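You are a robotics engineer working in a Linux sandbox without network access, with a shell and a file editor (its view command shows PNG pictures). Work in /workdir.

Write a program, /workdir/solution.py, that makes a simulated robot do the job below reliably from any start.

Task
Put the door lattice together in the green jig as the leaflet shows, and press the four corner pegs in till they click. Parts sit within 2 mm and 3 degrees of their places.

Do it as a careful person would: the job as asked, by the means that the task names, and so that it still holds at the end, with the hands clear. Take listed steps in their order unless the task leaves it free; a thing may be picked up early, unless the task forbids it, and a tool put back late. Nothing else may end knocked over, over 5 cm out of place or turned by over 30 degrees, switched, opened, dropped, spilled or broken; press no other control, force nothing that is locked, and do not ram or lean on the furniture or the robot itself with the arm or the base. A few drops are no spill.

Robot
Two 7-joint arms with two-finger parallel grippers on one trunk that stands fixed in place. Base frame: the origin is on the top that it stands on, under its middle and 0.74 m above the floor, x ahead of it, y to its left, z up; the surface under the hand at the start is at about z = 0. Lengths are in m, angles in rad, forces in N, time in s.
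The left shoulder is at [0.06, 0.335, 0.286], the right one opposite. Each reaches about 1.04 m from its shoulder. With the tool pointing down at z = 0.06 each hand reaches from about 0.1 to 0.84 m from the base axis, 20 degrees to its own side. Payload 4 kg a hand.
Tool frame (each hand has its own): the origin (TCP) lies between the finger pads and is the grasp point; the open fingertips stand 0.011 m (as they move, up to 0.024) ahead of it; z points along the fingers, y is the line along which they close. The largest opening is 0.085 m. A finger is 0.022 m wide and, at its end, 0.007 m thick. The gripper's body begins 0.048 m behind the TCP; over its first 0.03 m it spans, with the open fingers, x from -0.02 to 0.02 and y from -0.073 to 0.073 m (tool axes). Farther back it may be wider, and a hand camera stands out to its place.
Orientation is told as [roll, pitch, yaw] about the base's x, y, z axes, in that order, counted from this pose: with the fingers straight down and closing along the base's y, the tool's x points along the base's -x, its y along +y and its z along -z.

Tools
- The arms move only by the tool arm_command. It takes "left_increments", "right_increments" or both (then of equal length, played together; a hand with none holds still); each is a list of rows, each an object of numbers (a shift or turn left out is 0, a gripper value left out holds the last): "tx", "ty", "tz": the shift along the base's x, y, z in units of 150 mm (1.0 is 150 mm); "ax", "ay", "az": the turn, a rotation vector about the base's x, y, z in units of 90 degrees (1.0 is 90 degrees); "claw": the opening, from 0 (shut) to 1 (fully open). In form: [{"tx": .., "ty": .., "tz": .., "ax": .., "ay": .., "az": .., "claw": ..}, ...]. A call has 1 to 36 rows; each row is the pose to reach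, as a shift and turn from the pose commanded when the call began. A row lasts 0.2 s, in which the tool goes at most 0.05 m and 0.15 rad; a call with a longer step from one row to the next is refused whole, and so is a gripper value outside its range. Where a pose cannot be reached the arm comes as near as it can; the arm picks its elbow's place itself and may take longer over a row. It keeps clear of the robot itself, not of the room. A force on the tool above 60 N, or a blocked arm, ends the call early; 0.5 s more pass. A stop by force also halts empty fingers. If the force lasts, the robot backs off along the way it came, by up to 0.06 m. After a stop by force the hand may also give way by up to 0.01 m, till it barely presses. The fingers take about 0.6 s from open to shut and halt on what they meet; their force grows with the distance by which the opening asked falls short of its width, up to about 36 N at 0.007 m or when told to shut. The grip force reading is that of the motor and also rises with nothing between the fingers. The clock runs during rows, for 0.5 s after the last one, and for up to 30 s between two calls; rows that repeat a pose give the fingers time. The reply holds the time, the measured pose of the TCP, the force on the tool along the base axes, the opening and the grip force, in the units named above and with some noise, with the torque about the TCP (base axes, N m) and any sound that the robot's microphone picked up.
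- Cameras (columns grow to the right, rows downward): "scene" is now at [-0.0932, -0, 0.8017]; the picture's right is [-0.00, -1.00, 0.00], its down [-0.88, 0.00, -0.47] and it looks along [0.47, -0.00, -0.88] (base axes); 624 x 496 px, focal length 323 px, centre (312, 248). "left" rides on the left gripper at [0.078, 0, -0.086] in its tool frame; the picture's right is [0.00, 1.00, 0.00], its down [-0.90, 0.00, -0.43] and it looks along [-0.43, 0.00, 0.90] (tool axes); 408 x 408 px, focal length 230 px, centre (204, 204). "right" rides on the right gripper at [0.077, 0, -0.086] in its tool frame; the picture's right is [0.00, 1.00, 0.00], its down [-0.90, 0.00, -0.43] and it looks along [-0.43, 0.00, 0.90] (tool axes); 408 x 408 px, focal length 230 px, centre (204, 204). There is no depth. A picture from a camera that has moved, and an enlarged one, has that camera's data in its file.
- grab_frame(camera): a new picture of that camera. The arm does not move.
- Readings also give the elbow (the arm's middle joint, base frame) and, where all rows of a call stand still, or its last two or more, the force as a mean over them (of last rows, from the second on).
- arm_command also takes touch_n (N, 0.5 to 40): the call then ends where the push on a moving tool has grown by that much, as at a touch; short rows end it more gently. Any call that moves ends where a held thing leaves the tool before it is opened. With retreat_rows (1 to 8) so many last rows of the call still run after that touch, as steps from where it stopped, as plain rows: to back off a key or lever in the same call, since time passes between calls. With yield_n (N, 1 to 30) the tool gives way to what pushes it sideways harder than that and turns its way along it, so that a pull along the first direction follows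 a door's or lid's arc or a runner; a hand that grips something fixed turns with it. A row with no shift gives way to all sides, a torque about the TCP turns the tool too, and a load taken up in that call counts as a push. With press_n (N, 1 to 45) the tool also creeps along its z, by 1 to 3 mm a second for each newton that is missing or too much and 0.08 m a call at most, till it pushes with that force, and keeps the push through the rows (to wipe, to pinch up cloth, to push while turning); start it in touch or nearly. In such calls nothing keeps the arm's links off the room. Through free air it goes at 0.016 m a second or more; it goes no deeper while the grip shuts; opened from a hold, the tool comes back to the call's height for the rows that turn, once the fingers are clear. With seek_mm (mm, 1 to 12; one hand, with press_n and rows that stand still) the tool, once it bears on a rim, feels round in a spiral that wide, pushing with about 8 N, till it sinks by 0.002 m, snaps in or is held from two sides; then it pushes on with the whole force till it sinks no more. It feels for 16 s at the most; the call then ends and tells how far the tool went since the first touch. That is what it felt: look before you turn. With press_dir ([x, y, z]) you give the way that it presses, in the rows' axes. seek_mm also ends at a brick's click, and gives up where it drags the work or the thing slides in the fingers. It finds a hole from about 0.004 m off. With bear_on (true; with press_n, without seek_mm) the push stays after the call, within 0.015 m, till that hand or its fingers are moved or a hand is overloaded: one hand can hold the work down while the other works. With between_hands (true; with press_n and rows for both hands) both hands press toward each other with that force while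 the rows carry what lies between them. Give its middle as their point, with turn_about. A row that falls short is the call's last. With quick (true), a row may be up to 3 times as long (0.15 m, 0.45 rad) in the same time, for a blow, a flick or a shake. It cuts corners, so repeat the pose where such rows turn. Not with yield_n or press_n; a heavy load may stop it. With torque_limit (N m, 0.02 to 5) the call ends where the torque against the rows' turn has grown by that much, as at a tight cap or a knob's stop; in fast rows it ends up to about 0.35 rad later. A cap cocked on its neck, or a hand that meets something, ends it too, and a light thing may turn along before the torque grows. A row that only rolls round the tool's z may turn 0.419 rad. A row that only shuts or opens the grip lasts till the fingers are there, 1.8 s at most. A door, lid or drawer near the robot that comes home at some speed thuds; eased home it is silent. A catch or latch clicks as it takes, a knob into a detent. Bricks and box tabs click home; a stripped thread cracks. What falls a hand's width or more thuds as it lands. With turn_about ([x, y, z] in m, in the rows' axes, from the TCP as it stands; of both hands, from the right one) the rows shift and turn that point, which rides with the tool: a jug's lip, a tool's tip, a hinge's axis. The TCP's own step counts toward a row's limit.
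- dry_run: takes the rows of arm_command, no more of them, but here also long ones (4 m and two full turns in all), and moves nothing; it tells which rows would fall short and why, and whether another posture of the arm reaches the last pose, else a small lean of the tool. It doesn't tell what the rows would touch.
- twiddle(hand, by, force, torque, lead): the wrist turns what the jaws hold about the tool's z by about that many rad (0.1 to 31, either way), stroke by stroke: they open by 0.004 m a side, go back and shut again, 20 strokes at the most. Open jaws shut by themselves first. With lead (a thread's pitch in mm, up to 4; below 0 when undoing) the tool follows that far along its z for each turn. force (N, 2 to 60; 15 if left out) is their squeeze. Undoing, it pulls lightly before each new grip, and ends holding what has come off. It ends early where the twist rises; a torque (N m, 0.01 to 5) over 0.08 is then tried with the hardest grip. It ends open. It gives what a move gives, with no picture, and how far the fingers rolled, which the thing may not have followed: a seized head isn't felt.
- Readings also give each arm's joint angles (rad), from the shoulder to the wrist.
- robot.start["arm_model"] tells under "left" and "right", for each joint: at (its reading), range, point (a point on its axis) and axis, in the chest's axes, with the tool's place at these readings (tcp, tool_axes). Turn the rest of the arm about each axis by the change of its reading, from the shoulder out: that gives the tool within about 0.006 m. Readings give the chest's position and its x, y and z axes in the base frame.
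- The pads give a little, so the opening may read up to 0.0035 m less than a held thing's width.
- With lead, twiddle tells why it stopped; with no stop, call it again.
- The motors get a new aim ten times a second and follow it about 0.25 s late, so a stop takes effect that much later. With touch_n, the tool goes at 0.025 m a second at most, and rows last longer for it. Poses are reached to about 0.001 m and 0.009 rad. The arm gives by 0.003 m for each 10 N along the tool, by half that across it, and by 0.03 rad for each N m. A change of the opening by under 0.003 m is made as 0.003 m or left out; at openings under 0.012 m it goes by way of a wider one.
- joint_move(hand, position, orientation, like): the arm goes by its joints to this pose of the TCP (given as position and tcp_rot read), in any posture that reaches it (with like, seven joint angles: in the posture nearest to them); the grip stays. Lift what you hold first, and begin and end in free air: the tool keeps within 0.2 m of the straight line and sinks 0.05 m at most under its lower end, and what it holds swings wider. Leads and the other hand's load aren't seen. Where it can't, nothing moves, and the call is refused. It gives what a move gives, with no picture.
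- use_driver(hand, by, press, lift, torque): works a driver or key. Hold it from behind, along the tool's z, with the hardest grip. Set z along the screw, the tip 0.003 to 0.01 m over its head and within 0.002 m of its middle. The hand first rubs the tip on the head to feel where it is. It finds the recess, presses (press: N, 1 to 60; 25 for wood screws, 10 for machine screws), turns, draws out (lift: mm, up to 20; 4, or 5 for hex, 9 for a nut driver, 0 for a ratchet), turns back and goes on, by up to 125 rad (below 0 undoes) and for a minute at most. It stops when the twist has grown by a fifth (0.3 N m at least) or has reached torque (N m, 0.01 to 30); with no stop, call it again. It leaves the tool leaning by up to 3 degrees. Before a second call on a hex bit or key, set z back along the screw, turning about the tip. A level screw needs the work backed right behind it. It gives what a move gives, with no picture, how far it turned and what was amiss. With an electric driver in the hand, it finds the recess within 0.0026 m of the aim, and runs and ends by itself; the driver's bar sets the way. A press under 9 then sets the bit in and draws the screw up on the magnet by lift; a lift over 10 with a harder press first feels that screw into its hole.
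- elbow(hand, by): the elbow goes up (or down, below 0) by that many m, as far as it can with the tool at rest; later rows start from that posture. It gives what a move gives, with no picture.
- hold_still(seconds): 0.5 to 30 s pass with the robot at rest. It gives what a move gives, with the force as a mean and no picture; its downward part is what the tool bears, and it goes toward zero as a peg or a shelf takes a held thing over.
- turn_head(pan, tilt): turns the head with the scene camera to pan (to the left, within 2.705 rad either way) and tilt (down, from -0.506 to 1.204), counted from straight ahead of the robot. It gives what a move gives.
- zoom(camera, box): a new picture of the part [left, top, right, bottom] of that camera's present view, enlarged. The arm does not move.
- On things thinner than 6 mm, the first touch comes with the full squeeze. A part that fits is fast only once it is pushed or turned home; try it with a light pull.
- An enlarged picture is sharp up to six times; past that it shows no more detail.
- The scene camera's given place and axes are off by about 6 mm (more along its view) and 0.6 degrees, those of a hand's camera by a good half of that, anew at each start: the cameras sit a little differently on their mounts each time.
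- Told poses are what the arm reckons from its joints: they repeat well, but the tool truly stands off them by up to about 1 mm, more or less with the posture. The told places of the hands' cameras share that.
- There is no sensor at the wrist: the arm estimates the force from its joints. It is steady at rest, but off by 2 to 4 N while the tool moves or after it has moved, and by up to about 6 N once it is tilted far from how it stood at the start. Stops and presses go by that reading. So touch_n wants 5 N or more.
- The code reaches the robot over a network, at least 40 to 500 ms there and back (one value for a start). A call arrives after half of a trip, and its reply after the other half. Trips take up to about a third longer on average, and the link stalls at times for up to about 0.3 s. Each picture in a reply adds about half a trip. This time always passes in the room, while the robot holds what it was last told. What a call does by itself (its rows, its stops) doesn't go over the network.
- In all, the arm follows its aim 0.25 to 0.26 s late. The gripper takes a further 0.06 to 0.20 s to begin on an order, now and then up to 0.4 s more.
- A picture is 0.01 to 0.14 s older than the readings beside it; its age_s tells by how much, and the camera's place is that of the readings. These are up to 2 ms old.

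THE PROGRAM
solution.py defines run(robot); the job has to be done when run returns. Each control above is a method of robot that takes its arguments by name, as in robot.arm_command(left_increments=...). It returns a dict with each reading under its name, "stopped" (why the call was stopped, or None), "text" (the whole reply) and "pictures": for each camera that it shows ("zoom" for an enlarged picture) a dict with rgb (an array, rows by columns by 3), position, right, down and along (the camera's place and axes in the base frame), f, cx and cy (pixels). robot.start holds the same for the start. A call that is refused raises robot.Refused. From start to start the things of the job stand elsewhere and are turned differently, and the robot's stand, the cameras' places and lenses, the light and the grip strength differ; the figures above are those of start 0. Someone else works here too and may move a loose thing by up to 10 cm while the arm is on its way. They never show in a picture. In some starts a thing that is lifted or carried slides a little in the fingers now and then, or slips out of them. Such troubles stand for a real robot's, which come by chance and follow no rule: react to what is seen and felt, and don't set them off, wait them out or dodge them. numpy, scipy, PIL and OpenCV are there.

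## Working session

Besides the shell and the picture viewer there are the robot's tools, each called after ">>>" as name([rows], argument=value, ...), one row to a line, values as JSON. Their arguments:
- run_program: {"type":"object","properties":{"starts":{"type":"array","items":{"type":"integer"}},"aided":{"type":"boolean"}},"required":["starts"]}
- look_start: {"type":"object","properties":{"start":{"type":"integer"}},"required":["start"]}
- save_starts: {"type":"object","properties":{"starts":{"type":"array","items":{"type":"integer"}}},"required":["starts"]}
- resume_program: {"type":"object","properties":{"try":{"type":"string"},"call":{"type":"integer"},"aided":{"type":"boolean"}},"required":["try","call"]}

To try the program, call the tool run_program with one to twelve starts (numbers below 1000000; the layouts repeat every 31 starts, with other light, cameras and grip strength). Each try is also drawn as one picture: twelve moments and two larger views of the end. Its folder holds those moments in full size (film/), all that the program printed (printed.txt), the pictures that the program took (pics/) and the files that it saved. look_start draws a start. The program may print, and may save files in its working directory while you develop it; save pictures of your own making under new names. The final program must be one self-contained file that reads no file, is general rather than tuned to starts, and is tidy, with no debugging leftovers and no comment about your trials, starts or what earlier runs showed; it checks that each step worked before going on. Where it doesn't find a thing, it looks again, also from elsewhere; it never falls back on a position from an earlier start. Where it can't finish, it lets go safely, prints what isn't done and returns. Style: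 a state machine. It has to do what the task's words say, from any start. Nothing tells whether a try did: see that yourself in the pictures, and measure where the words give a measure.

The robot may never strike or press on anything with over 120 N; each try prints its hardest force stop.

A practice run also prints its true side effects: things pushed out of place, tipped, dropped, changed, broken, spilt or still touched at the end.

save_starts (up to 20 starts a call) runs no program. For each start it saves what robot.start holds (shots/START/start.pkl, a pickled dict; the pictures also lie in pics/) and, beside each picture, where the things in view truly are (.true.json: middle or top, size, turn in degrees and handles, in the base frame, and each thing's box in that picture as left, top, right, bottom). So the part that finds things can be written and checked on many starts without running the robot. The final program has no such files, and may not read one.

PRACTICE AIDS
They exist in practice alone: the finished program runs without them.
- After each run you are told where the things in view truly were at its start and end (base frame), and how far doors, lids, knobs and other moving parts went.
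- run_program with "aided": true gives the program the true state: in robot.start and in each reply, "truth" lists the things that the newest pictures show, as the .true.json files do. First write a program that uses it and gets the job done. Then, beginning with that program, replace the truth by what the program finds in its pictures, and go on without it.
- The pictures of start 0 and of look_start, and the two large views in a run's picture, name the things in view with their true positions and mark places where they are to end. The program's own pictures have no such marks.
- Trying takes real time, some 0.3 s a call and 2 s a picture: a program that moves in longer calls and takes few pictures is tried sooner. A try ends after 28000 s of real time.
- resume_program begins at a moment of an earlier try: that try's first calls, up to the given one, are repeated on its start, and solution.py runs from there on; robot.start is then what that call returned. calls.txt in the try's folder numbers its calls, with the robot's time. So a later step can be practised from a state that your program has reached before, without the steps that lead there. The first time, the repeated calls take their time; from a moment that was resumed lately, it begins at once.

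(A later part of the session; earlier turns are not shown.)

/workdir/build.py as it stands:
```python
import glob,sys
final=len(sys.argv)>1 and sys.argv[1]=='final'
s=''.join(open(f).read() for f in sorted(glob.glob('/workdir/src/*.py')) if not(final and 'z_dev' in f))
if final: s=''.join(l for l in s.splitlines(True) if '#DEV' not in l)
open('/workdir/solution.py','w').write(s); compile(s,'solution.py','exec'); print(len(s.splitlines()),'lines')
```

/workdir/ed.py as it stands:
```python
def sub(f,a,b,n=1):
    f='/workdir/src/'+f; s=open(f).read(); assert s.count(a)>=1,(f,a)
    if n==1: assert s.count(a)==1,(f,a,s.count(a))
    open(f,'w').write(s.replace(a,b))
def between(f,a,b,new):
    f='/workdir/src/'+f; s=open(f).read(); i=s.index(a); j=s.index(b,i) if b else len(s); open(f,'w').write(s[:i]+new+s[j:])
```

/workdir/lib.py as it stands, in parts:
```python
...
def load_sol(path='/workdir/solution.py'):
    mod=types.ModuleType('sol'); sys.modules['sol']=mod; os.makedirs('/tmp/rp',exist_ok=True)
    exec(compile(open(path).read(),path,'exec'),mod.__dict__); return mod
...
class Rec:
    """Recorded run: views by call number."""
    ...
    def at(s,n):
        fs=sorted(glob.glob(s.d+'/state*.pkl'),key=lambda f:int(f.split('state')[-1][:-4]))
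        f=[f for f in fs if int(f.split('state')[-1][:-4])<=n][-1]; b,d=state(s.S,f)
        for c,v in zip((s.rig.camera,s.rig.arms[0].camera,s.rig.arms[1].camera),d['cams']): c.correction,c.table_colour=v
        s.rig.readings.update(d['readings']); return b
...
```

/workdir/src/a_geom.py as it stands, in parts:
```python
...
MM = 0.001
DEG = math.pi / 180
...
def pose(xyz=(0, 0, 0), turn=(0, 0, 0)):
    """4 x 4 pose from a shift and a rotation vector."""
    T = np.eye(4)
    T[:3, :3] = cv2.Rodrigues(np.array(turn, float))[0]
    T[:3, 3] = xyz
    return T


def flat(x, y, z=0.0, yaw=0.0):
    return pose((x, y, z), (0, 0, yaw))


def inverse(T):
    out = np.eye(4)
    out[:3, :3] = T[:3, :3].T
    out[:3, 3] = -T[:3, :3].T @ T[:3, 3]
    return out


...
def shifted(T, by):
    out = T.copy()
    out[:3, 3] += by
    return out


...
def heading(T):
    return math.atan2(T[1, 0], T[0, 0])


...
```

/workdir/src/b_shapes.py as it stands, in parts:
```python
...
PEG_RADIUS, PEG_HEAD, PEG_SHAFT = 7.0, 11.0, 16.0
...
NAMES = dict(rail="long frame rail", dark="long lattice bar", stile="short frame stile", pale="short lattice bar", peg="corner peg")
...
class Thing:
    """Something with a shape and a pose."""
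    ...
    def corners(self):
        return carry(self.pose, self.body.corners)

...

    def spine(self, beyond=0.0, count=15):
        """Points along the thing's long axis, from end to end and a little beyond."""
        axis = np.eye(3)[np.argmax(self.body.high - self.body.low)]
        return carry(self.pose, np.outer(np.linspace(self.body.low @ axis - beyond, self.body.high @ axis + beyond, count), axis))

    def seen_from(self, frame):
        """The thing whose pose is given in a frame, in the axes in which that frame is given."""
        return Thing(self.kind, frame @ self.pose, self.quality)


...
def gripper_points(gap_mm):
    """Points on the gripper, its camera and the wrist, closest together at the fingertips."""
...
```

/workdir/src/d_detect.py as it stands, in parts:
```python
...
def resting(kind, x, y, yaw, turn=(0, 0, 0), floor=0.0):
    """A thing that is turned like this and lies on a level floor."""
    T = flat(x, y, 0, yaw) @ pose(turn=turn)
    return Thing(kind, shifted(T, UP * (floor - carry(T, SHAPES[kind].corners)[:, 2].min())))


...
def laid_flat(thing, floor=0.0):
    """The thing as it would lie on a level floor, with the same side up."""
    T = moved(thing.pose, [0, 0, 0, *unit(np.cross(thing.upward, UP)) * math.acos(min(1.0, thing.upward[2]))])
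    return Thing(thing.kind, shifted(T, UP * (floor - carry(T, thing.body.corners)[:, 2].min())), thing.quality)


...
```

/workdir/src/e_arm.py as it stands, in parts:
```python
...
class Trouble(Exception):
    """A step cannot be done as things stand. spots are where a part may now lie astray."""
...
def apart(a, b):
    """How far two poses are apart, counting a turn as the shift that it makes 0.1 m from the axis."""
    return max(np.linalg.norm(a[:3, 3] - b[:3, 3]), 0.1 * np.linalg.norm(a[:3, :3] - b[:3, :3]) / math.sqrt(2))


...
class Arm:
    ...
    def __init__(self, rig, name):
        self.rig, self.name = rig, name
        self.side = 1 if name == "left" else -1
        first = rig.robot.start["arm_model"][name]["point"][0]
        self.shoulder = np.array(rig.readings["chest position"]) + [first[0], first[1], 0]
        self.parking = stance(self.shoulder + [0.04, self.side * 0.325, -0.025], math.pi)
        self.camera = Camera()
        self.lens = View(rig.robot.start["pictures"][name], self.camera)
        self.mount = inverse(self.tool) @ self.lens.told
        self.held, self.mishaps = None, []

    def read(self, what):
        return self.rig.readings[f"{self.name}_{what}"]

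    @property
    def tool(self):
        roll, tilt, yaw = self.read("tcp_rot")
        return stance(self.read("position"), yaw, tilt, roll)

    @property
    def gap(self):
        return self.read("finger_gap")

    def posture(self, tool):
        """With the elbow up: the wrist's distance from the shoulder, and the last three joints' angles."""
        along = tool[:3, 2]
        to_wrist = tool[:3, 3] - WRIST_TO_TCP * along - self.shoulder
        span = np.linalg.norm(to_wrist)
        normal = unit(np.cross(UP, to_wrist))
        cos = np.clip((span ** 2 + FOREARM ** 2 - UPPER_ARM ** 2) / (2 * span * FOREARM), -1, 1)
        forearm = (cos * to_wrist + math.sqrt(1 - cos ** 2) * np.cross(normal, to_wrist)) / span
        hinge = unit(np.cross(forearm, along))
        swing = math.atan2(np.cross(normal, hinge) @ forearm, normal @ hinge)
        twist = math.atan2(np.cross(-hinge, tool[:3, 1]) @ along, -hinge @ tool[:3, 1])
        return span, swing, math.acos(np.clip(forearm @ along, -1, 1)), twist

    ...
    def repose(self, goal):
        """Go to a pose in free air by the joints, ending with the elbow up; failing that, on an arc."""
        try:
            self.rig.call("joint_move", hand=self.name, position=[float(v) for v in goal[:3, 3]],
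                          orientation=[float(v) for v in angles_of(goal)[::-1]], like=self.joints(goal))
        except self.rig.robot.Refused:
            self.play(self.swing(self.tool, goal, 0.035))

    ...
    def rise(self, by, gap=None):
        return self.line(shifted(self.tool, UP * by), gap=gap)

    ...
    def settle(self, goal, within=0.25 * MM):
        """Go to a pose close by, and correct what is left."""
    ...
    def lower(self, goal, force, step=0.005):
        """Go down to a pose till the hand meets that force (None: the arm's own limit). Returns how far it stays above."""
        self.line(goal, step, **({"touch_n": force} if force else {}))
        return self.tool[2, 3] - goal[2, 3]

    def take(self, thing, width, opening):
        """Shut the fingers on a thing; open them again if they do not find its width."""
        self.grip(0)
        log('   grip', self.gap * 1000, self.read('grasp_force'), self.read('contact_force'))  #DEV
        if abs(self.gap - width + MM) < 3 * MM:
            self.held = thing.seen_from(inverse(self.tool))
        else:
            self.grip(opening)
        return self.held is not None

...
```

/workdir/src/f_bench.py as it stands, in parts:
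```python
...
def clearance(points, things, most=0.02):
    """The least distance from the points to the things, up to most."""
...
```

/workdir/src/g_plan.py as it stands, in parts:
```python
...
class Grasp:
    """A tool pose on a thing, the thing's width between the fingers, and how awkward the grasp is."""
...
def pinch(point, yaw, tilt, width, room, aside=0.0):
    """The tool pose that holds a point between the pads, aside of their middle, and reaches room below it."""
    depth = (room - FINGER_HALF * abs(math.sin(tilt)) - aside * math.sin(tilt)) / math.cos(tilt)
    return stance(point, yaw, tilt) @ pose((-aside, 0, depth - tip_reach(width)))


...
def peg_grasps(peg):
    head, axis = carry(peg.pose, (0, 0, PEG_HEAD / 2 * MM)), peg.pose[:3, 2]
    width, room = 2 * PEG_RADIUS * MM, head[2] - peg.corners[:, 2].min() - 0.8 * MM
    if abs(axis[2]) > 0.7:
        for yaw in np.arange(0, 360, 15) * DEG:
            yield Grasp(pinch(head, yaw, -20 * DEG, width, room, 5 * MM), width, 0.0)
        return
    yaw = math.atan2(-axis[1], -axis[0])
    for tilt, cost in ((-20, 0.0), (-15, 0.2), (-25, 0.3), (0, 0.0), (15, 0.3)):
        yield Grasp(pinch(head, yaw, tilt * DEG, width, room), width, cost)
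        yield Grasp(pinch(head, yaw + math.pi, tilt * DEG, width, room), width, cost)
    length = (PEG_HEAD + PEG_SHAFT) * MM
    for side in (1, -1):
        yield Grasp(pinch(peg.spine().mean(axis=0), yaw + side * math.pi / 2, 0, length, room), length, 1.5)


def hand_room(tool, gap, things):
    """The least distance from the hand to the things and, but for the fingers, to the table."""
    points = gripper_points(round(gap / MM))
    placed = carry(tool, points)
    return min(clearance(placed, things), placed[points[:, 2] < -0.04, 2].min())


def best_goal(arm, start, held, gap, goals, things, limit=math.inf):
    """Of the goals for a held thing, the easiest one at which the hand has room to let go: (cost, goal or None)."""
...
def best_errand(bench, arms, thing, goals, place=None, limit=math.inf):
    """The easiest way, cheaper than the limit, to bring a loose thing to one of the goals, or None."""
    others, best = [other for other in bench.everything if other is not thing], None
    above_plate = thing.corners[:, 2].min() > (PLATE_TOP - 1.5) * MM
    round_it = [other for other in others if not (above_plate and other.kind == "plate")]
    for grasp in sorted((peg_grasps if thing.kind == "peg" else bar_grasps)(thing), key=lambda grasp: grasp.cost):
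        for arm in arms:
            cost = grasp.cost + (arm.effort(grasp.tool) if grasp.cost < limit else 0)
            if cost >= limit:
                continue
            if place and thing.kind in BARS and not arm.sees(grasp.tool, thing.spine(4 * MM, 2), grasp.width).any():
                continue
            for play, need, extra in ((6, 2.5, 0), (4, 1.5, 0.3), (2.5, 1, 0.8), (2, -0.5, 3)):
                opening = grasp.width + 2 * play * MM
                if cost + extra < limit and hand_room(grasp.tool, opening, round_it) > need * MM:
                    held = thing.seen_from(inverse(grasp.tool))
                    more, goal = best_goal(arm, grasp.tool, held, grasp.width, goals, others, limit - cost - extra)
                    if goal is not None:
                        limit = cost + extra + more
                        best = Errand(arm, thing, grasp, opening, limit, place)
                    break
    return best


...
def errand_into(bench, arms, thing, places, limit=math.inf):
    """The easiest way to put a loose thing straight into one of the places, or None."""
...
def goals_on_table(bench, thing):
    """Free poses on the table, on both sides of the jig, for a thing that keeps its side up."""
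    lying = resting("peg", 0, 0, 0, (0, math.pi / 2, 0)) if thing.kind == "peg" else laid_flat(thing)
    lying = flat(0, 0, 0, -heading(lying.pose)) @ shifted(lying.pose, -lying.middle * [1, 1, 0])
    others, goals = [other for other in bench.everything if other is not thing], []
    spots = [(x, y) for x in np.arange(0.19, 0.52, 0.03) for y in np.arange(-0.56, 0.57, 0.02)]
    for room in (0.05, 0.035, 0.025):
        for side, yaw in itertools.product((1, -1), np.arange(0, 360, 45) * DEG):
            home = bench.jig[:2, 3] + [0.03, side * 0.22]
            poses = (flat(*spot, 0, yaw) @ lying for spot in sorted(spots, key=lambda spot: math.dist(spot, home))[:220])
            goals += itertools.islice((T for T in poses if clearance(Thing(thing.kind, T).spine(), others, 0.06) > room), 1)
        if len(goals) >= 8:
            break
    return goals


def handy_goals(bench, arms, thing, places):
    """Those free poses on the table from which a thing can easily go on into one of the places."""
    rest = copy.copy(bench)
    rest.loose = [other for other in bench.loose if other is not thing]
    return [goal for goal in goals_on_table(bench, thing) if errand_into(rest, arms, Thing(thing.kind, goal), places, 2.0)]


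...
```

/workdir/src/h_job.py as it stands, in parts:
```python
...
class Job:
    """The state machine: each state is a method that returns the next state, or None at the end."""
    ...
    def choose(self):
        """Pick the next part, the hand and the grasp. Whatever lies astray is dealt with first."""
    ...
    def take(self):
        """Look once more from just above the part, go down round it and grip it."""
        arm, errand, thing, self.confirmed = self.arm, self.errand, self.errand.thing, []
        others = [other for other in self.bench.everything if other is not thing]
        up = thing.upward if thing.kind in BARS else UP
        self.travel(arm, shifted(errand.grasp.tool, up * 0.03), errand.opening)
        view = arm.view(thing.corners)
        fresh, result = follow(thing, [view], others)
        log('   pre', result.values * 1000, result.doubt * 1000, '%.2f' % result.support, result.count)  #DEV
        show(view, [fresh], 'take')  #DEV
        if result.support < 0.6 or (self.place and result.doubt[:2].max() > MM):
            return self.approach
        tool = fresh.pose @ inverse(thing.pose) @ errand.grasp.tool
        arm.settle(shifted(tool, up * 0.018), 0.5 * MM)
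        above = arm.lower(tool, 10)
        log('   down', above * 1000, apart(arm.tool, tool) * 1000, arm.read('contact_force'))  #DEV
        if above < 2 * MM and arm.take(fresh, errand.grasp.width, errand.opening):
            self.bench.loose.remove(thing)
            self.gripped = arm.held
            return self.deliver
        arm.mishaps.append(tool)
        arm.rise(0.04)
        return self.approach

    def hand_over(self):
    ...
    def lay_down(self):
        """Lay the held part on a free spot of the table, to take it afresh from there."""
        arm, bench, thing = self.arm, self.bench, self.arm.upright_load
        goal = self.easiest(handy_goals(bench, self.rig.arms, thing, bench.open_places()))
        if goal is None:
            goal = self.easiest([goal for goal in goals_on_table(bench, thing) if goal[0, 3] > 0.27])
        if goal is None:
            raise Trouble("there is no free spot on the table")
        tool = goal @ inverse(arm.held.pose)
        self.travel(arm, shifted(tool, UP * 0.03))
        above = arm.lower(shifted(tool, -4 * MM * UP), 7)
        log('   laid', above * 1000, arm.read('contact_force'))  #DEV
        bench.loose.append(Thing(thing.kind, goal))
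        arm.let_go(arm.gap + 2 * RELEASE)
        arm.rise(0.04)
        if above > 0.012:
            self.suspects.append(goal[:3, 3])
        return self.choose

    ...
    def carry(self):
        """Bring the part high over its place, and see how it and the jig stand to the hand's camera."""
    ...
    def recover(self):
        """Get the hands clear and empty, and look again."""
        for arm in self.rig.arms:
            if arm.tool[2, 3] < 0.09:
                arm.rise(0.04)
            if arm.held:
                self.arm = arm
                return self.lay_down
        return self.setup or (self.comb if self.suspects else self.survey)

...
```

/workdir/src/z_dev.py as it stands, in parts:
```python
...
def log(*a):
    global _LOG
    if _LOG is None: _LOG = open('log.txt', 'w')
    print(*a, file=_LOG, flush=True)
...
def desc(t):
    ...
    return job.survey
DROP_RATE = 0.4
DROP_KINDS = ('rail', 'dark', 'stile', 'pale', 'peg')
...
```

```bash
cd /workdir && python3 - <<'E'
from ed import *
# standing pegs
sub('b_shapes.py','''    def spine(self, beyond=0.0, count=15):''','''    @property
    def on_end(self):
        return self.kind == "peg" and abs(self.pose[2, 2]) > 0.7

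    def held_by(self, tool):
        """The thing in a tool's frame. A peg on end, being round, is taken to face the tool."""
        held = self.seen_from(inverse(tool))
        if self.on_end:
            held.pose = held.pose @ flat(0, 0, 0, math.atan2(-held.pose[1, 0], held.pose[1, 1]))
        return held

    def spine(self, beyond=0.0, count=15):''')
sub('e_arm.py','self.held = thing.seen_from(inverse(self.tool))','self.held = thing.held_by(self.tool)')
sub('g_plan.py','''                    held = thing.seen_from(inverse(grasp.tool))
                    more, goal = best_goal(arm, grasp.tool, held, grasp.width, goals, others, limit - cost - extra)
''','''                    held = thing.held_by(grasp.tool)
                    more, goal = best_goal(arm, grasp.tool, held, grasp.width, goals, others, limit - cost - extra)
''')
sub('g_plan.py','''    if abs(axis[2]) > 0.7:
        for yaw in np.arange(0, 360, 15) * DEG:
            yield Grasp(pinch(head, yaw, -20 * DEG, width, room, 5 * MM), width, 0.0)
        return
''','''    if peg.on_end:
        for yaw, tilt in itertools.product(np.arange(0, 360, 30) * DEG, (0, -15 * DEG)):
            yield Grasp(pinch(head, yaw, tilt, width, min(room, 5 * MM), 4 * MM), width, 0.0)
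            if axis[2] < 0:
                yield Grasp(pinch(carry(peg.pose, (0, 0, -0.01)), yaw, tilt, 6 * MM, 7 * MM), 6 * MM, 1.0)
        return
''')
sub('g_plan.py','''    """Free poses on the table, on both sides of the jig, for a thing that keeps its side up."""
    lying = resting("peg", 0, 0, 0, (0, math.pi / 2, 0)) if thing.kind == "peg" else laid_flat(thing)
    lying = flat(0, 0, 0, -heading(lying.pose)) @ shifted(lying.pose, -lying.middle * [1, 1, 0])
''','''    """Free poses on the table, on both sides of the jig, for a thing that keeps its side up; a peg on end leans over."""
    lying = laid_flat(thing)
    if thing.kind == "peg":
        lean = (62 if thing.pose[2, 2] > 0 else 242) if thing.on_end else 90
        lying = resting("peg", 0, 0, 0, (0, lean * DEG, 0))
    lying = flat(0, 0, 0, -heading(lying.pose)) @ shifted(lying.pose, -lying.middle * [1, 1, 0])
''')
sub('g_plan.py','errand_into(rest, arms, Thing(thing.kind, goal), places, 2.0)','errand_into(rest, arms, laid_flat(Thing(thing.kind, goal)), places, 2.0)')
sub('h_job.py','bench.loose.append(Thing(thing.kind, goal))','bench.loose.append(laid_flat(Thing(thing.kind, goal)))')
sub('g_plan.py','''    """The least distance from the hand to the things and, but for the fingers, to the table."""
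    points = gripper_points(round(gap / MM))
    placed = carry(tool, points)
    return min(clearance(placed, things), placed[points[:, 2] < -0.04, 2].min())
''','''    """The least distance from the hand to the things and to the table, which the fingers may touch."""
    points = gripper_points(round(gap / MM))
    placed = carry(tool, points)
    return min(clearance(placed, things), (placed[:, 2] + 8 * MM * (points[:, 2] > -0.04)).min())
''')
# failed take of something aloft
sub('h_job.py','''        if result.support < 0.6 or (self.place and result.doubt[:2].max() > MM):
            return self.approach
        tool = fresh.pose @ inverse(thing.pose) @ errand.grasp.tool
        arm.settle(shifted(tool, up * 0.018), 0.5 * MM)
        above = arm.lower(tool, 10)
        log('   down', above * 1000, apart(arm.tool, tool) * 1000, arm.read('contact_force'))  #DEV
        if above < 2 * MM and arm.take(fresh, errand.grasp.width, errand.opening):
            self.bench.loose.remove(thing)
            self.gripped = arm.held
            return self.deliver
        arm.mishaps.append(tool)
        arm.rise(0.04)
        return self.approach
''','''        if result.support > 0.6 and (not self.place or result.doubt[:2].max() < MM):
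            tool = fresh.pose @ inverse(thing.pose) @ errand.grasp.tool
            arm.settle(shifted(tool, up * 0.018), 0.5 * MM)
            above = arm.lower(tool, 10)
            log('   down', above * 1000, apart(arm.tool, tool) * 1000, arm.read('contact_force'))  #DEV
            if above < 2 * MM and arm.take(fresh, errand.grasp.width, errand.opening):
                self.bench.loose.remove(thing)
                self.gripped = arm.held
                return self.deliver
            arm.mishaps.append(tool)
            arm.rise(0.04)
        elif self.tries > 2:
            arm.mishaps.append(errand.grasp.tool)
        if thing.aloft:
            self.bench.loose.remove(thing)
            raise Trouble(f"a {NAMES[thing.kind]} does not lie as it seemed to", [thing.middle])
        return self.approach
''')
# cramped
sub('e_arm.py','''        first = rig.robot.start["arm_model"][name]["point"][0]
        self.shoulder = np.array(rig.readings["chest position"]) + [first[0], first[1], 0]
''','''        model = rig.robot.start["arm_model"][name]
        self.limits = np.array(model["range"])
        self.shoulder = np.array(rig.readings["chest position"]) + [*model["point"][0][:2], 0]
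''')
sub('e_arm.py','''    def posture(self, tool):''','''    @property
    def cramped(self):
        """Whether a joint stands at an end of its range."""
        return np.abs(self.limits - np.array(self.read("joint angles"))[:, None]).min() < 0.08

    def posture(self, tool):''')
sub('h_job.py','''            if arm.tool[2, 3] < 0.09:
                arm.rise(0.04)
            if arm.held:
                self.arm = arm
                return self.lay_down
        return self.setup or''','''            if arm.cramped:
                arm.rise(max(0.0, 0.24 - arm.tool[2, 3]))
                arm.repose(arm.tool)
            elif arm.tool[2, 3] < 0.09:
                arm.rise(0.04)
            if arm.held:
                self.arm = arm
                return self.lay_down
        return self.setup or''')
E
python3 build.py; cat > t8.py <<'E'
from lib import *
import time
S=load_sol(); np.set_printoptions(precision=2,suppress=True); S.log=lambda *a: print(*a)
r=Rec(S,'runs/011_start4'); b=r.at(645)
print([S.desc(t) for t in b.loose],len(b.filled))
job=S.Job(r.rig.robot); job.rig=r.rig; job.bench=b; S.save_state=lambda j:None
pegs=[t for t in b.loose if t.kind=='peg']; rest=[t for t in b.loose if t.kind!='peg']
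for x,y,fl,turn in [(.349,-.16,0,np.pi),(.349,.3,0,np.pi),(.55,0,0,np.pi),(.2,0.05,0,np.pi),(.372,.05,.012,np.pi),(.372,.098,.012,np.pi),(.416,.05,.012,np.pi),(.372,.05,.012,np.pi/2),(.372,.098,.012,np.pi/2),(.416,.05,.012,np.pi/2),(.35,.05,.03,np.pi/2),(.46,.05,.012,np.pi/2)]:
  for yaw in (0.3,1.4):
    b.loose=rest+[S.resting('peg',x,y,yaw,(0,turn,0),fl)]; t=time.time(); job.errand=None; n=len(b.filled); w=list(b.walls); f=list(b.filled)
    print((x,y,fl,round(turn,1),yaw),end=' '); s=job.choose(); print('      ->',s.__name__,'%.1fs'%(time.time()-t))
    if s.__name__=='open_up':
        s(); print('     open_up',len(b.filled)-n); s=job.choose(); print('      ->',s.__name__)
    b.walls,b.filled=w,f
E
python3 t8.py 2>&1 | cut -c1-200
```

```text
2137 lines
['blockU(490,-230,11 q1.00)', 'pegS(434,-122,7 q1.00)', 'pegD(349,-160,11 q1.00)'] 13
(0.349, -0.16, 0, 3.1, 0.3)    errand left pegD(349,-160,11 q1.00) lay_down None cost 2.75 open 26 [180. -15.   0.] [ 2.58  0.   16.31]
      -> approach 4.1s
(0.349, -0.16, 0, 3.1, 1.4)    errand left pegD(349,-160,11 q1.00) lay_down None cost 2.75 open 26 [180. -15.   0.] [ 2.58  0.   16.31]
      -> approach 4.1s
(0.349, 0.3, 0, 3.1, 0.3)    errand left pegD(349,300,11 q1.00) lay_down None cost 2.69 open 26 [120. -15.   0.] [ 2.58  0.   16.31]
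      -> approach 3.9s
(0.349, 0.3, 0, 3.1, 1.4)    errand left pegD(349,300,11 q1.00) lay_down None cost 2.69 open 26 [120. -15.   0.] [ 2.58  0.   16.31]
      -> approach 4.1s
(0.55, 0, 0, 3.1, 0.3)    errand left pegD(550,0,11 q1.00) lay_down None cost 2.63 open 26 [ 30. -15.   0.] [ 2.58  0.   16.31]
      -> approach 4.8s
(0.55, 0, 0, 3.1, 1.4)    errand left pegD(550,0,11 q1.00) lay_down None cost 2.63 open 26 [ 30. -15.   0.] [ 2.58  0.   16.31]
      -> approach 5.0s
(0.2, 0.05, 0, 3.1, 0.3)    errand left pegD(200,50,11 q1.00) lay_down None cost 2.74 open 26 [180. -15.   0.] [ 2.58  0.   16.31]
      -> approach 4.4s
(0.2, 0.05, 0, 3.1, 1.4)    errand left pegD(200,50,11 q1.00) lay_down None cost 2.74 open 26 [180. -15.   0.] [ 2.58  0.   16.31]
      -> approach 4.4s
(0.372, 0.05, 0.012, 3.1, 0.3)    errand left pegD(372,50,23 q1.00) lay_down None cost 4.02 open 14 [180. -15.   0.] [ 2.59  0.   29.97]
      -> approach 6.4s
(0.372, 0.05, 0.012, 3.1, 1.4)    errand left pegD(372,50,23 q1.00) lay_down None cost 4.02 open 14 [180. -15.   0.] [ 2.59  0.   29.97]
      -> approach 6.4s
(0.372, 0.098, 0.012, 3.1, 0.3)    errand left pegD(372,98,23 q1.00) lay_down None cost 3.97 open 14 [ 90. -15.   0.] [ 2.59  0.   29.97]
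      -> approach 6.6s
(0.372, 0.098, 0.012, 3.1, 1.4)    errand left pegD(372,98,23 q1.00) lay_down None cost 3.97 open 14 [ 90. -15.   0.] [ 2.59  0.   29.97]
      -> approach 6.5s
(0.416, 0.05, 0.012, 3.1, 0.3)    errand left pegD(416,50,23 q1.00) lay_down None cost 4.15 open 14 [  0. -15.   0.] [ 2.59  0.   29.97]
      -> approach 6.6s
(0.416, 0.05, 0.012, 3.1, 1.4)    errand left pegD(416,50,23 q1.00) lay_down None cost 4.15 open 14 [  0. -15.   0.] [ 2.59  0.   29.97]
      -> approach 6.6s
(0.372, 0.05, 0.012, 1.6, 0.3)       -> open_up 5.0s
     open_up -1
   errand left darkD(394,51,21 q1.00) lay_down None cost 0.65 open 24 [89.76  0.    0.  ] [-48.     0.    20.64]
      -> approach
(0.372, 0.05, 0.012, 1.6, 1.4)       -> open_up 5.0s
     open_up -1
   errand left darkD(394,51,21 q1.00) lay_down None cost 0.65 open 24 [89.76  0.    0.  ] [-48.     0.    20.64]
      -> approach
(0.372, 0.098, 0.012, 1.6, 0.3)       -> open_up 5.0s
     open_up -1
   errand left darkD(394,51,21 q1.00) lay_down None cost 0.47 open 24 [89.76  0.    0.  ] [ 0.    0.   20.64]
      -> approach
(0.372, 0.098, 0.012, 1.6, 1.4)       -> open_up 4.7s
     open_up -1
   errand left darkD(394,51,21 q1.00) lay_down None cost 0.47 open 24 [89.76  0.    0.  ] [ 0.    0.   20.64]
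      -> approach
(0.416, 0.05, 0.012, 1.6, 0.3)       -> open_up 4.8s
A corner peg lies where it cannot be taken.
     open_up 0
      -> search
(0.416, 0.05, 0.012, 1.6, 1.4)       -> open_up 4.7s
A corner peg lies where it cannot be taken.
     open_up 0
      -> search
(0.35, 0.05, 0.03, 1.6, 0.3)    errand right pegS(350,50,37 q1.00) carry [-118.  -88.   30.] cost 3.75 open 18 [-162.81  -20.      0.  ] [-5.17  0.   23.8 ]
      -> approach 4.4s
(0.35, 0.05, 0.03, 1.6, 1.4)    errand right pegS(350,50,37 q1.00) carry [-118.  -88.   30.] cost 1.17 open 22 [-99.79 -20.     0.  ] [-5.17 -0.   23.8 ]
      -> approach 0.4s
(0.46, 0.05, 0.012, 1.6, 0.3)       -> open_up 4.7s
     open_up -1
   errand left darkD(394,51,21 q1.00) lay_down None cost 0.47 open 24 [89.76  0.    0.  ] [ 0.    0.   20.64]
      -> approach
(0.46, 0.05, 0.012, 1.6, 1.4)       -> open_up 4.7s
A corner peg lies where it cannot be taken.
     open_up 0
      -> search
```

```bash
cd /workdir && python3 - <<'E'
from ed import *
between('g_plan.py','''    for tilt, cost in ((-20, 0.0), (-15, 0.2)''','''def hand_room''','''    for turn in (0, math.pi):
        for tilt, aside, cost in ((-20, 0, 0.0), (-15, 0, 0.2), (-25, 0, 0.3), (0, 0, 0.0), (15, 0, 0.3), (0, 7, 1.0), (0, -7, 1.0)):
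            yield Grasp(pinch(head, yaw + turn, tilt * DEG, width, room, aside * MM), width, cost)
        for aside in (0, 7, -7):
            tool = pinch(peg.spine().mean(axis=0), yaw + turn + math.pi / 2, 0, length, room, aside * MM)
            yield Grasp(tool, length, 1.5 + abs(aside) / 14)


''')
sub('g_plan.py','''    width, room = 2 * PEG_RADIUS * MM, head[2] - peg.corners[:, 2].min() - 0.8 * MM
''','''    width, length = 2 * PEG_RADIUS * MM, (PEG_HEAD + PEG_SHAFT) * MM
    room = head[2] - peg.corners[:, 2].min() - 0.8 * MM
''')
sub('z_dev.py','DROP_RATE = 0.4','DROP_RATE = 0.0')
E
python3 build.py; python3 t8.py 2>&1 | cut -c1-200 | tail -36
```

```text
2138 lines
(0.372, 0.05, 0.012, 1.6, 0.3)       -> open_up 5.2s
     open_up -1
   errand left darkD(394,51,21 q1.00) lay_down None cost 0.65 open 24 [89.76  0.    0.  ] [-48.     0.    20.64]
      -> approach
(0.372, 0.05, 0.012, 1.6, 1.4)       -> open_up 5.1s
     open_up -1
   errand left darkD(394,51,21 q1.00) lay_down None cost 0.65 open 24 [89.76  0.    0.  ] [-48.     0.    20.64]
      -> approach
(0.372, 0.098, 0.012, 1.6, 0.3)       -> open_up 4.8s
     open_up -1
   errand left darkD(394,51,21 q1.00) lay_down None cost 0.47 open 24 [89.76  0.    0.  ] [ 0.    0.   20.64]
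      -> approach
(0.372, 0.098, 0.012, 1.6, 1.4)       -> open_up 4.8s
     open_up -1
   errand left darkD(394,51,21 q1.00) lay_down None cost 0.47 open 24 [89.76  0.    0.  ] [ 0.    0.   20.64]
      -> approach
(0.416, 0.05, 0.012, 1.6, 0.3)       -> open_up 5.1s
A corner peg lies where it cannot be taken.
     open_up 0
      -> search
(0.416, 0.05, 0.012, 1.6, 1.4)       -> open_up 5.1s
     open_up -1
   errand left darkD(394,51,21 q1.00) lay_down None cost 0.65 open 24 [89.76  0.    0.  ] [-48.     0.    20.64]
      -> approach
(0.35, 0.05, 0.03, 1.6, 0.3)    errand right pegS(350,50,37 q1.00) carry [-118.  -88.   30.] cost 3.75 open 18 [-162.81  -20.      0.  ] [-5.17  0.   23.8 ]
      -> approach 4.2s
(0.35, 0.05, 0.03, 1.6, 1.4)    errand right pegS(350,50,37 q1.00) carry [-118.  -88.   30.] cost 1.17 open 22 [-99.79 -20.     0.  ] [-5.17 -0.   23.8 ]
      -> approach 0.3s
(0.46, 0.05, 0.012, 1.6, 0.3)       -> open_up 4.6s
     open_up -1
   errand left darkD(394,51,21 q1.00) lay_down None cost 0.47 open 24 [89.76  0.    0.  ] [ 0.    0.   20.64]
      -> approach
(0.46, 0.05, 0.012, 1.6, 1.4)       -> open_up 4.7s
     open_up -1
   errand left darkD(394,51,21 q1.00) lay_down None cost 0.47 open 24 [89.76  0.    0.  ] [ 0.    0.   20.64]
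      -> approach
```

>>> run_program(starts=[0,1,2,4,6,8,9,10,11,12,13,14], aided=true)

```text
start 0: the program ran to its end; ended at 1058 s after 506 calls; force stops 0; side effects: none; picture: runs/012_start0/film.png
truly, at the start (base frame, m): 
truly, at the end (base frame, m): long frame rail middle [0.262, 0.05, 0.021], turned -90.0 degrees; long frame rail middle [0.438, 0.05, 0.021], turned -90.0 degrees; long lattice bar middle [0.35, 0.05, 0.021], turned -90.0 degrees; long lattice bar middle [0.394, 0.05, 0.021], turned -90.0 degrees; long lattice bar middle [0.306, 0.05, 0.021], turned -90.0 degrees; short frame stile middle [0.35, 0.168, 0.021], turned 0.0 degrees; short frame stile middle [0.35, -0.068, 0.021], turned 0.0 degrees; short lattice bar middle [0.35, 0.074, 0.021], turned 0.0 degrees; short lattice bar middle [0.35, 0.122, 0.021], turned -180.0 degrees; short lattice bar middle [0.35, 0.026, 0.021], turned 0.0 degrees; short lattice bar middle [0.35, -0.022, 0.021], turned 0.0 degrees; corner peg middle [0.262, 0.168, 0.028], turned -10.0 degrees; corner peg middle [0.262, -0.069, 0.028], turned 170.0 degrees; corner peg middle [0.438, 0.168, 0.028], turned -74.0 degrees; corner peg middle [0.438, -0.068, 0.028], turned -54.0 degrees
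Setback: the right hand did not get to its pose (no way leads there)
The lattice is together and its pegs are home.

start 1: the program ran to its end; ended at 782 s after 424 calls; force stops 0; side effects: none; picture: runs/012_start1/film.png
truly, at the start (base frame, m): 
truly, at the end (base frame, m): 
The lattice is together and its pegs are home.

start 2: the program ran to its end; ended at 745 s after 425 calls; force stops 0; side effects: none; picture: runs/012_start2/film.png
truly, at the start (base frame, m): 
truly, at the end (base frame, m): long frame rail middle [0.262, 0.05, 0.021], turned 90.0 degrees; long frame rail middle [0.438, 0.05, 0.021], turned 90.0 degrees; long lattice bar middle [0.35, 0.05, 0.021], turned 90.0 degrees; long lattice bar middle [0.394, 0.05, 0.021], turned -90.0 degrees; long lattice bar middle [0.306, 0.05, 0.021], turned -90.0 degrees; short frame stile middle [0.35, 0.168, 0.021], turned 0.0 degrees; short frame stile middle [0.35, -0.068, 0.021], turned 0.0 degrees; short lattice bar middle [0.35, 0.122, 0.021], turned 0.0 degrees; short lattice bar middle [0.35, -0.022, 0.021], turned 0.0 degrees; short lattice bar middle [0.35, 0.026, 0.021], turned 0.0 degrees; short lattice bar middle [0.35, 0.074, 0.021], turned -180.0 degrees; corner peg middle [0.438, -0.068, 0.028], turned 109.0 degrees; corner peg middle [0.438, 0.168, 0.028], turned -62.0 degrees; corner peg middle [0.262, -0.069, 0.028], turned -5.0 degrees; corner peg middle [0.262, 0.168, 0.029], turned -21.0 degrees
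The lattice is together and its pegs are home.

start 4: the program ran to its end; ended at 1053 s after 477 calls; force stops 0; side effects: none; picture: runs/012_start4/film.png
truly, at the start (base frame, m): 
truly, at the end (base frame, m): 
Setback: a short lattice bar slipped out of the fingers
The lattice is together and its pegs are home.

start 6: the program ran to its end; ended at 774 s after 423 calls; force stops 0; side effects: none; picture: runs/012_start6/film.png
truly, at the start (base frame, m): 
truly, at the end (base frame, m): long frame rail middle [0.438, 0.05, 0.021], turned -90.0 degrees; long frame rail middle [0.262, 0.05, 0.021], turned -90.0 degrees; long lattice bar middle [0.35, 0.05, 0.021], turned -90.0 degrees; long lattice bar middle [0.306, 0.05, 0.021], turned -90.0 degrees; long lattice bar middle [0.394, 0.05, 0.021], turned -90.0 degrees; short frame stile middle [0.349, -0.068, 0.021], turned 0.0 degrees; short frame stile middle [0.349, 0.168, 0.021], turned 0.0 degrees; short lattice bar middle [0.35, 0.122, 0.021], turned 0.0 degrees; short lattice bar middle [0.35, 0.074, 0.021], turned 0.0 degrees; short lattice bar middle [0.35, -0.022, 0.021], turned 0.0 degrees; short lattice bar middle [0.35, 0.026, 0.021], turned 0.0 degrees; corner peg middle [0.261, 0.168, 0.028], turned -20.0 degrees; corner peg middle [0.261, -0.068, 0.028], turned 32.0 degrees; corner peg middle [0.437, -0.068, 0.028], turned 110.0 degrees; corner peg middle [0.437, 0.167, 0.027], turned -72.0 degrees
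The lattice is together and its pegs are home.

start 8: the program ran to its end; ended at 956 s after 489 calls; force stops 0; side effects: none; picture: runs/012_start8/film.png
truly, at the start (base frame, m): 
truly, at the end (base frame, m): 
Setback: a long lattice bar slipped out of the fingers
Setback: a corner peg slipped out of the fingers
The lattice is together and its pegs are home.

start 9: the program ran to its end; ended at 1371 s after 635 calls; force stops 0; side effects: none; picture: runs/012_start9/film.png
truly, at the start (base frame, m): 
truly, at the end (base frame, m): long frame rail middle [0.212, 0.1, 0.021], turned -90.0 degrees; long frame rail middle [0.388, 0.101, 0.021], turned -90.0 degrees; long lattice bar middle [0.3, 0.1, 0.021], turned 90.0 degrees; long lattice bar middle [0.256, 0.1, 0.021], turned -90.0 degrees; long lattice bar middle [0.344, 0.1, 0.021], turned -90.0 degrees; short frame stile middle [0.3, -0.018, 0.021], turned -180.0 degrees; short frame stile middle [0.3, 0.218, 0.021], turned 0.0 degrees; short lattice bar middle [0.299, 0.172, 0.021], turned 0.0 degrees; short lattice bar middle [0.299, 0.076, 0.021], turned 0.0 degrees; short lattice bar middle [0.299, 0.124, 0.021], turned 0.0 degrees; short lattice bar middle [0.3, 0.028, 0.021], turned -180.0 degrees
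Setback: a short frame stile slipped out of the fingers
Setback: a short lattice bar slipped out of the fingers
Setback: a short lattice bar slipped out of the fingers
Setback: the right hand did not get to its pose (no way leads there)
No corner peg was found that can be taken.
Not in place: 1 x corner peg

start 10: the program ran to its end; ended at 824 s after 426 calls; force stops 0; side effects: none; picture: runs/012_start10/film.png
truly, at the start (base frame, m): 
truly, at the end (base frame, m): long frame rail middle [0.438, 0.05, 0.021], turned -90.0 degrees; long frame rail middle [0.262, 0.05, 0.021], turned -90.0 degrees; long lattice bar middle [0.35, 0.05, 0.021], turned -90.0 degrees; long lattice bar middle [0.306, 0.05, 0.021], turned -90.0 degrees; long lattice bar middle [0.394, 0.05, 0.021], turned -90.0 degrees; short frame stile middle [0.35, 0.169, 0.021], turned 0.0 degrees; short frame stile middle [0.349, -0.068, 0.021], turned 0.0 degrees; short lattice bar middle [0.35, 0.074, 0.021], turned 0.0 degrees; short lattice bar middle [0.35, -0.022, 0.021], turned 0.0 degrees; short lattice bar middle [0.35, 0.026, 0.021], turned 0.0 degrees; short lattice bar middle [0.35, 0.122, 0.021], turned 180.0 degrees; corner peg middle [0.437, -0.068, 0.028], turned 109.0 degrees; corner peg middle [0.438, 0.169, 0.028], turned -59.0 degrees; corner peg middle [0.261, -0.068, 0.028], turned 10.0 degrees; corner peg middle [0.262, 0.168, 0.028], turned -20.0 degrees
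The lattice is together and its pegs are home.

start 11: the program ran to its end; ended at 852 s after 418 calls; force stops 0; side effects: none; picture: runs/012_start11/film.png
truly, at the start (base frame, m): 
truly, at the end (base frame, m): long frame rail middle [0.388, 0.05, 0.021], turned 90.0 degrees; long frame rail middle [0.212, 0.05, 0.021], turned -90.0 degrees; long lattice bar middle [0.3, 0.05, 0.021], turned -90.0 degrees; long lattice bar middle [0.256, 0.05, 0.021], turned -90.0 degrees; long lattice bar middle [0.344, 0.05, 0.021], turned -90.0 degrees; short frame stile middle [0.3, 0.168, 0.021], turned 0.0 degrees; short frame stile middle [0.3, -0.068, 0.021], turned 0.0 degrees; short lattice bar middle [0.3, 0.122, 0.021], turned 0.0 degrees; short lattice bar middle [0.3, 0.074, 0.021], turned 0.0 degrees; short lattice bar middle [0.3, 0.026, 0.021], turned 0.0 degrees; short lattice bar middle [0.3, -0.022, 0.021], turned 0.0 degrees; corner peg middle [0.212, 0.168, 0.028], turned -9.0 degrees; corner peg middle [0.388, -0.068, 0.028], turned 100.0 degrees; corner peg middle [0.388, 0.169, 0.028], turned -50.0 degrees; corner peg middle [0.212, -0.067, 0.028], turned 11.0 degrees
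The lattice is together and its pegs are home.

start 12: the program ran to its end; ended at 1437 s after 668 calls; force stops 0; side effects: none; picture: runs/012_start12/film.png
truly, at the start (base frame, m): 
truly, at the end (base frame, m): long frame rail middle [0.262, 0.05, 0.021], turned -90.0 degrees; long frame rail middle [0.438, 0.05, 0.021], turned -90.0 degrees; long lattice bar middle [0.35, 0.05, 0.021], turned 90.0 degrees; long lattice bar middle [0.306, 0.051, 0.021], turned -90.0 degrees; long lattice bar middle [0.313, -0.257, 0.009], turned -135.0 degrees; short frame stile middle [0.349, 0.169, 0.021], turned 0.0 degrees; short frame stile middle [0.35, -0.068, 0.021], turned 0.0 degrees; short lattice bar middle [0.35, 0.074, 0.021], turned 0.0 degrees; short lattice bar middle [0.35, -0.022, 0.021], turned 0.0 degrees; short lattice bar middle [0.35, 0.026, 0.021], turned -180.0 degrees; short lattice bar middle [0.35, 0.122, 0.021], turned -180.0 degrees; corner peg middle [0.261, 0.169, 0.028], turned -20.0 degrees; corner peg middle [0.262, -0.068, 0.028], turned 135.0 degrees; corner peg middle [0.438, -0.068, 0.028], turned 63.0 degrees; corner peg middle [0.437, 0.169, 0.028], turned -107.0 degrees
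Setback: a long lattice bar does not go into its place
Setback: a peg is not home in its hole
A long lattice bar lies where it cannot be taken.
Not in place: 1 x long lattice bar

start 13: the program ran to its end; ended at 742 s after 432 calls; force stops 0; side effects: none; picture: runs/012_start13/film.png
truly, at the start (base frame, m): 
truly, at the end (base frame, m): long frame rail middle [0.438, 0.05, 0.021], turned -90.0 degrees; long frame rail middle [0.262, 0.05, 0.021], turned -90.0 degrees; long lattice bar middle [0.35, 0.05, 0.021], turned -90.0 degrees; long lattice bar middle [0.394, 0.05, 0.021], turned -90.0 degrees; long lattice bar middle [0.306, 0.05, 0.021], turned -90.0 degrees; short frame stile middle [0.35, 0.168, 0.021], turned 0.0 degrees; short frame stile middle [0.349, -0.068, 0.021], turned 0.0 degrees; short lattice bar middle [0.35, 0.122, 0.021], turned 0.0 degrees; short lattice bar middle [0.35, 0.074, 0.021], turned 0.0 degrees; short lattice bar middle [0.35, 0.026, 0.021], turned 0.0 degrees; short lattice bar middle [0.35, -0.022, 0.021], turned 0.0 degrees; corner peg middle [0.438, 0.169, 0.028], turned -46.0 degrees; corner peg middle [0.261, -0.068, 0.028], turned 10.0 degrees
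Setback: the right hand did not get to its pose (no way leads there)
Setback: the left hand did not get to its pose (no way leads there)
The lattice is together and its pegs are home.

start 14: the program ran to its end; ended at 913 s after 487 calls; force stops 0; side effects: none; picture: runs/012_start14/film.png
truly, at the start (base frame, m): 
truly, at the end (base frame, m): long frame rail middle [0.438, 0.05, 0.021], turned 90.0 degrees; long frame rail middle [0.262, 0.05, 0.021], turned -90.0 degrees; long lattice bar middle [0.35, 0.05, 0.021], turned -90.0 degrees; long lattice bar middle [0.306, 0.05, 0.021], turned -90.0 degrees; long lattice bar middle [0.394, 0.05, 0.021], turned -90.0 degrees; short frame stile middle [0.35, -0.068, 0.021], turned -180.0 degrees; short frame stile middle [0.35, 0.168, 0.021], turned 0.0 degrees; short lattice bar middle [0.35, 0.074, 0.021], turned 0.0 degrees; short lattice bar middle [0.35, 0.122, 0.021], turned 0.0 degrees; short lattice bar middle [0.35, 0.026, 0.021], turned 0.0 degrees; short lattice bar middle [0.35, -0.022, 0.021], turned 0.0 degrees; corner peg middle [0.262, -0.069, 0.028], turned -5.0 degrees; corner peg middle [0.262, 0.168, 0.028], turned -20.0 degrees; corner peg middle [0.438, -0.068, 0.029], turned 61.0 degrees; corner peg middle [0.438, 0.169, 0.028], turned -60.0 degrees
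Setback: a long frame rail slipped out of the fingers
Setback: a short frame stile slipped out of the fingers
The lattice is together and its pegs are home.
```

```bash
cd /workdir && n=$(grep -n "TROUBLE" runs/012_start12/log.txt | head -1 | cut -d: -f1); sed -n "$((n-36)),$((n+75))p" runs/012_start12/log.txt | grep -v "pic \|saved" | cut -c1-230
```

```text
   seen
STATE choose t 164 tries 1
   errand left darkU(338,538,9 q1.00) carry [ 0.  0. 21.] cost 0.45 open 24 [161.44  -0.     0.  ] [-42.    -0.    20.64]
STATE approach t 164 tries 1
   travel left [284.28 450.48 210.02] [161.44  10.     0.  ] 5 miss 0.5 None
   seen darkU(338,537,9 q1.00)
STATE choose t 167 tries 2
   errand left darkU(338,537,9 q1.00) carry [ 0.  0. 21.] cost 0.45 open 24 [161.41  -0.     0.  ] [-42.    -0.    20.64]
STATE take t 167 tries 2
   travel left [378.12 523.4   59.64] [161.41  -0.     0.  ] 8 miss 0.8 None
   pre [ 0.41 -1.27  0.   -0.   -0.   -2.04] [0.3  0.19 0.   0.   0.   2.07] 0.91 117
   down -0.44291293598036974 0.4602007796485452 [0.8, -0.9, 1.8]
   grip 12.0 26.3 [1.1, -0.8, 2.2]
STATE carry t 174 tries 2
   travel left [349.56   9.61 106.66] [90.36  0.11 -0.11] 22 miss 0.8 None
   free [ 0.95 -0.34 -0.23 -2.03 -0.82 -7.2 ] [ 0.36  0.27  2.39  9.47 26.39  2.56] 0.77 96
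   held [ 1.53 -0.32 -0.01 -0.46  0.14 -7.69] [0.34 0.24 0.38 4.92 4.65 2.31] 0.81 99
   jig [ 1.35 -1.19 -0.23 -0.22 -0.15  1.96] [0.17 0.09 0.23 1.64 1.68 0.98] 0.96 160
STATE seat t 179 tries 2
   free [ 0.84 -0.26 -0.08 -1.36 -7.98 -4.98] [ 0.31  0.27  2.41  9.46 26.9   2.58] 0.87 99
   held [ 1.31 -0.15 -0.01 -0.43  0.22 -6.58] [0.3  0.24 0.38 4.92 4.62 2.29] 0.81 101
   jig [ 0.07  0.32 -0.03  0.01 -0.01 -0.09] [0.13 0.07 0.12 0.49 0.49 0.83] 0.95 131
   call 97 arm_command | stopped in row 7 (left hand): the force on the tool changed by as much as was asked; the commanded pose now lies on the row's line, as far along as the tool got | ["left joints allow a turn about the tool'
   seat 4.421964390857058 [-0.02 -0.64  4.42] [0.7, 0.2, 0.5] [-0.02, -0.04, 0.01]
   call 99 arm_command | stopped in row 3 (left hand): the force on the tool changed by as much as was asked; the commanded pose now lies on the row's line, as far along as the tool got | ["left joints allow a turn about the tool'
   seat 4.421964390857058 [ 0.38 -1.34  4.42] [-0.1, -1.3, 1.6] [0.12, -0.09, 0.0]
   call 101 arm_command | stopped in row 3 (left hand): the force on the tool changed by as much as was asked; the commanded pose now lies on the row's line, as far along as the tool got | ["left joints allow a turn about the tool
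   seat 4.3219643908570555 [ 0.78 -0.94  4.32] [0.7, -1.3, -0.1] [0.22, -0.04, -0.12]
   call 103 arm_command | stopped in row 3 (left hand): the force on the tool changed by as much as was asked; the commanded pose now lies on the row's line, as far along as the tool got | ["left joints allow a turn about the tool
   seat 4.3219643908570555 [ 0.58 -1.04  4.32] [-0.6, -1.1, 2.0] [0.21, -0.27, -0.11]
TROUBLE a long lattice bar does not go into its place
STATE recover t 201 tries 3
STATE lay_down t 202 tries 3
   travel left [519.68 239.46  59.27] [89.74  0.1  -0.14] 11 miss 0.5 None
   call 107 arm_command | stopped in row 8 (left hand): the force on the tool changed by as much as was asked; the commanded pose now lies on the row's line, as far along as the tool got | ["left joints allow a turn about the tool
   laid 3.6260868502641963 [0.7, -0.6, 0.7]
STATE choose t 212 tries 3
STATE comb t 212 tries 3
   travel left [491.99  26.18 197.62] [150. -10.   0.] 14 miss 1.0 None
   travel left [334.02 192.7  252.02] [180.  10.   0.] 9 miss 0.6 None
   travel left [221.28  66.91 252.02] [90. 10.  0.] 16 miss 0.8 None
   travel left [ 374.79 -101.04  197.62] [120. -10.   0.] 9 miss 0.7 None
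   rod red 618 0
   rod pale 16 16
   astray [351.26  49.68  65.3 ] 4
STATE choose t 225 tries 3
   errand left darkU(520,280,9 q1.00) carry [ 0.  0. 21.] cost 0.39 open 24 [90. -0.  0.] [-42.     0.    20.64]
STATE approach t 225 tries 3
   travel left [420.02 232.97 206.62] [ 90. -10.   0.] 13 miss 0.9 None
   seen
STATE choose t 229 tries 4
   errand left darkU(521,222,9 q0.99) carry [ 0.  0. 21.] cost 0.39 open 24 [90.19 -0.   -0.  ] [-42.     0.    20.64]
STATE approach t 229 tries 4
   travel left [420.82 245.57 210.02] [90.19 10.   -0.  ] 5 miss 0.4 None
   seen darkU(520,222,9 q0.98) pegS(496,89,7 q0.85)
STATE choose t 232 tries 5
   errand left darkU(520,222,9 q0.98) carry [ 0.  0. 21.] cost 0.39 open 24 [90.12  0.   -0.  ] [-42.     0.    20.64]
STATE take t 232 tries 5
   travel left [520.16 180.34  59.64] [90.12  0.   -0.  ] 8 miss 1.1 None
   pre [-1.28 -0.32  0.    0.    0.    0.45] [0.2  0.17 0.   0.   0.   1.83] 0.97 116
   down 0.3570867965003166 0.46830849890496606 [0.7, -1.1, 0.4]
   grip 12.0 27.1 [0.9, -1.3, 0.4]
STATE carry t 239 tries 5
   travel left [351.25   8.63 107.2 ] [90.51  0.11 -0.11] 12 miss 0.9 None
   free [-0.51 -0.28  0.78  0.53 12.39 -8.84] [ 0.17  0.24  2.27  8.79 21.79  2.2 ] 1.00 98
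   held [-0.47 -0.28 -0.05  0.34  1.14 -8.82] [0.13 0.23 0.37 4.83 4.25 2.19] 1.00 97
   jig [-0.46  0.12  0.11 -0.22  0.11  0.14] [0.18 0.08 0.23 1.66 1.73 0.95] 0.93 165
STATE seat t 242 tries 5
   free [ 0.11 -0.55  0.13  1.   10.61 -8.73] [ 0.17  0.23  2.23  8.8  20.64  2.1 ] 1.00 98
   held [ 0.22 -0.53 -0.11  0.38  2.07 -9.07] [0.13 0.21 0.37 4.82 4.21 1.96] 1.00 98
   jig [ 0.2  -0.19  0.05 -0.05 -0.01 -0.43] [0.12 0.06 0.12 0.49 0.49 0.72] 0.99 158
   seat 0.13947587870549988 [ 0.23 -0.93  0.14] [0.1, -1.0, 3.7] [0.07, 0.02, -0.15]
STATE check t 252 tries 5
   travel left [230.61  44.14 148.88] [ 30.13 -10.     0.  ] 13 miss 0.5 None
   jig [ 1.1  -0.11  0.29  0.21 -0.1  -0.52] [0.2  0.19 0.27 1.66 1.67 1.36] 0.86 178
   travel left [451.49  51.32 208.88] [  0.02 -10.     0.  ] 9 miss 0.9 None
   jig [-0.64 -1.04 -0.5   0.04  0.31  0.85] [0.15 0.22 0.28 1.86 1.88 1.07] 0.89 137
   measure dark [ 0.  0. 21.] [-0.28 -0.19  0.01 -0.28  0.59  0.07] [0.24 0.08 0.21 2.92 2.66 1.  ] 0.97 196
STATE choose t 258 tries 0
   errand left stileU(279,-163,9 q0.95) carry [118.   0.  21.] cost 0.54 open 32 [-179.63    0.      0.  ] [-30.     0.    20.44]
STATE approach t 258 tries 0
   travel left [325.69 -62.74 206.62] [-179.63  -10.      0.  ] 30 miss 0.7 None
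   seen stileU(277,-163,9 q0.97) pegS(424,-120,7 q0.85)
STATE choose t 266 tries 1
   errand left stileU(277,-163,9 q0.97) carry [118.   0.  21.] cost 0.55 open 32 [-179.56    0.      0.  ] [-30.     0.    20.44]
STATE take t 266 tries 1
   travel left [ 307.47 -162.88   59.44] [-179.56    0.      0.  ] 8 miss 0.9 None
```

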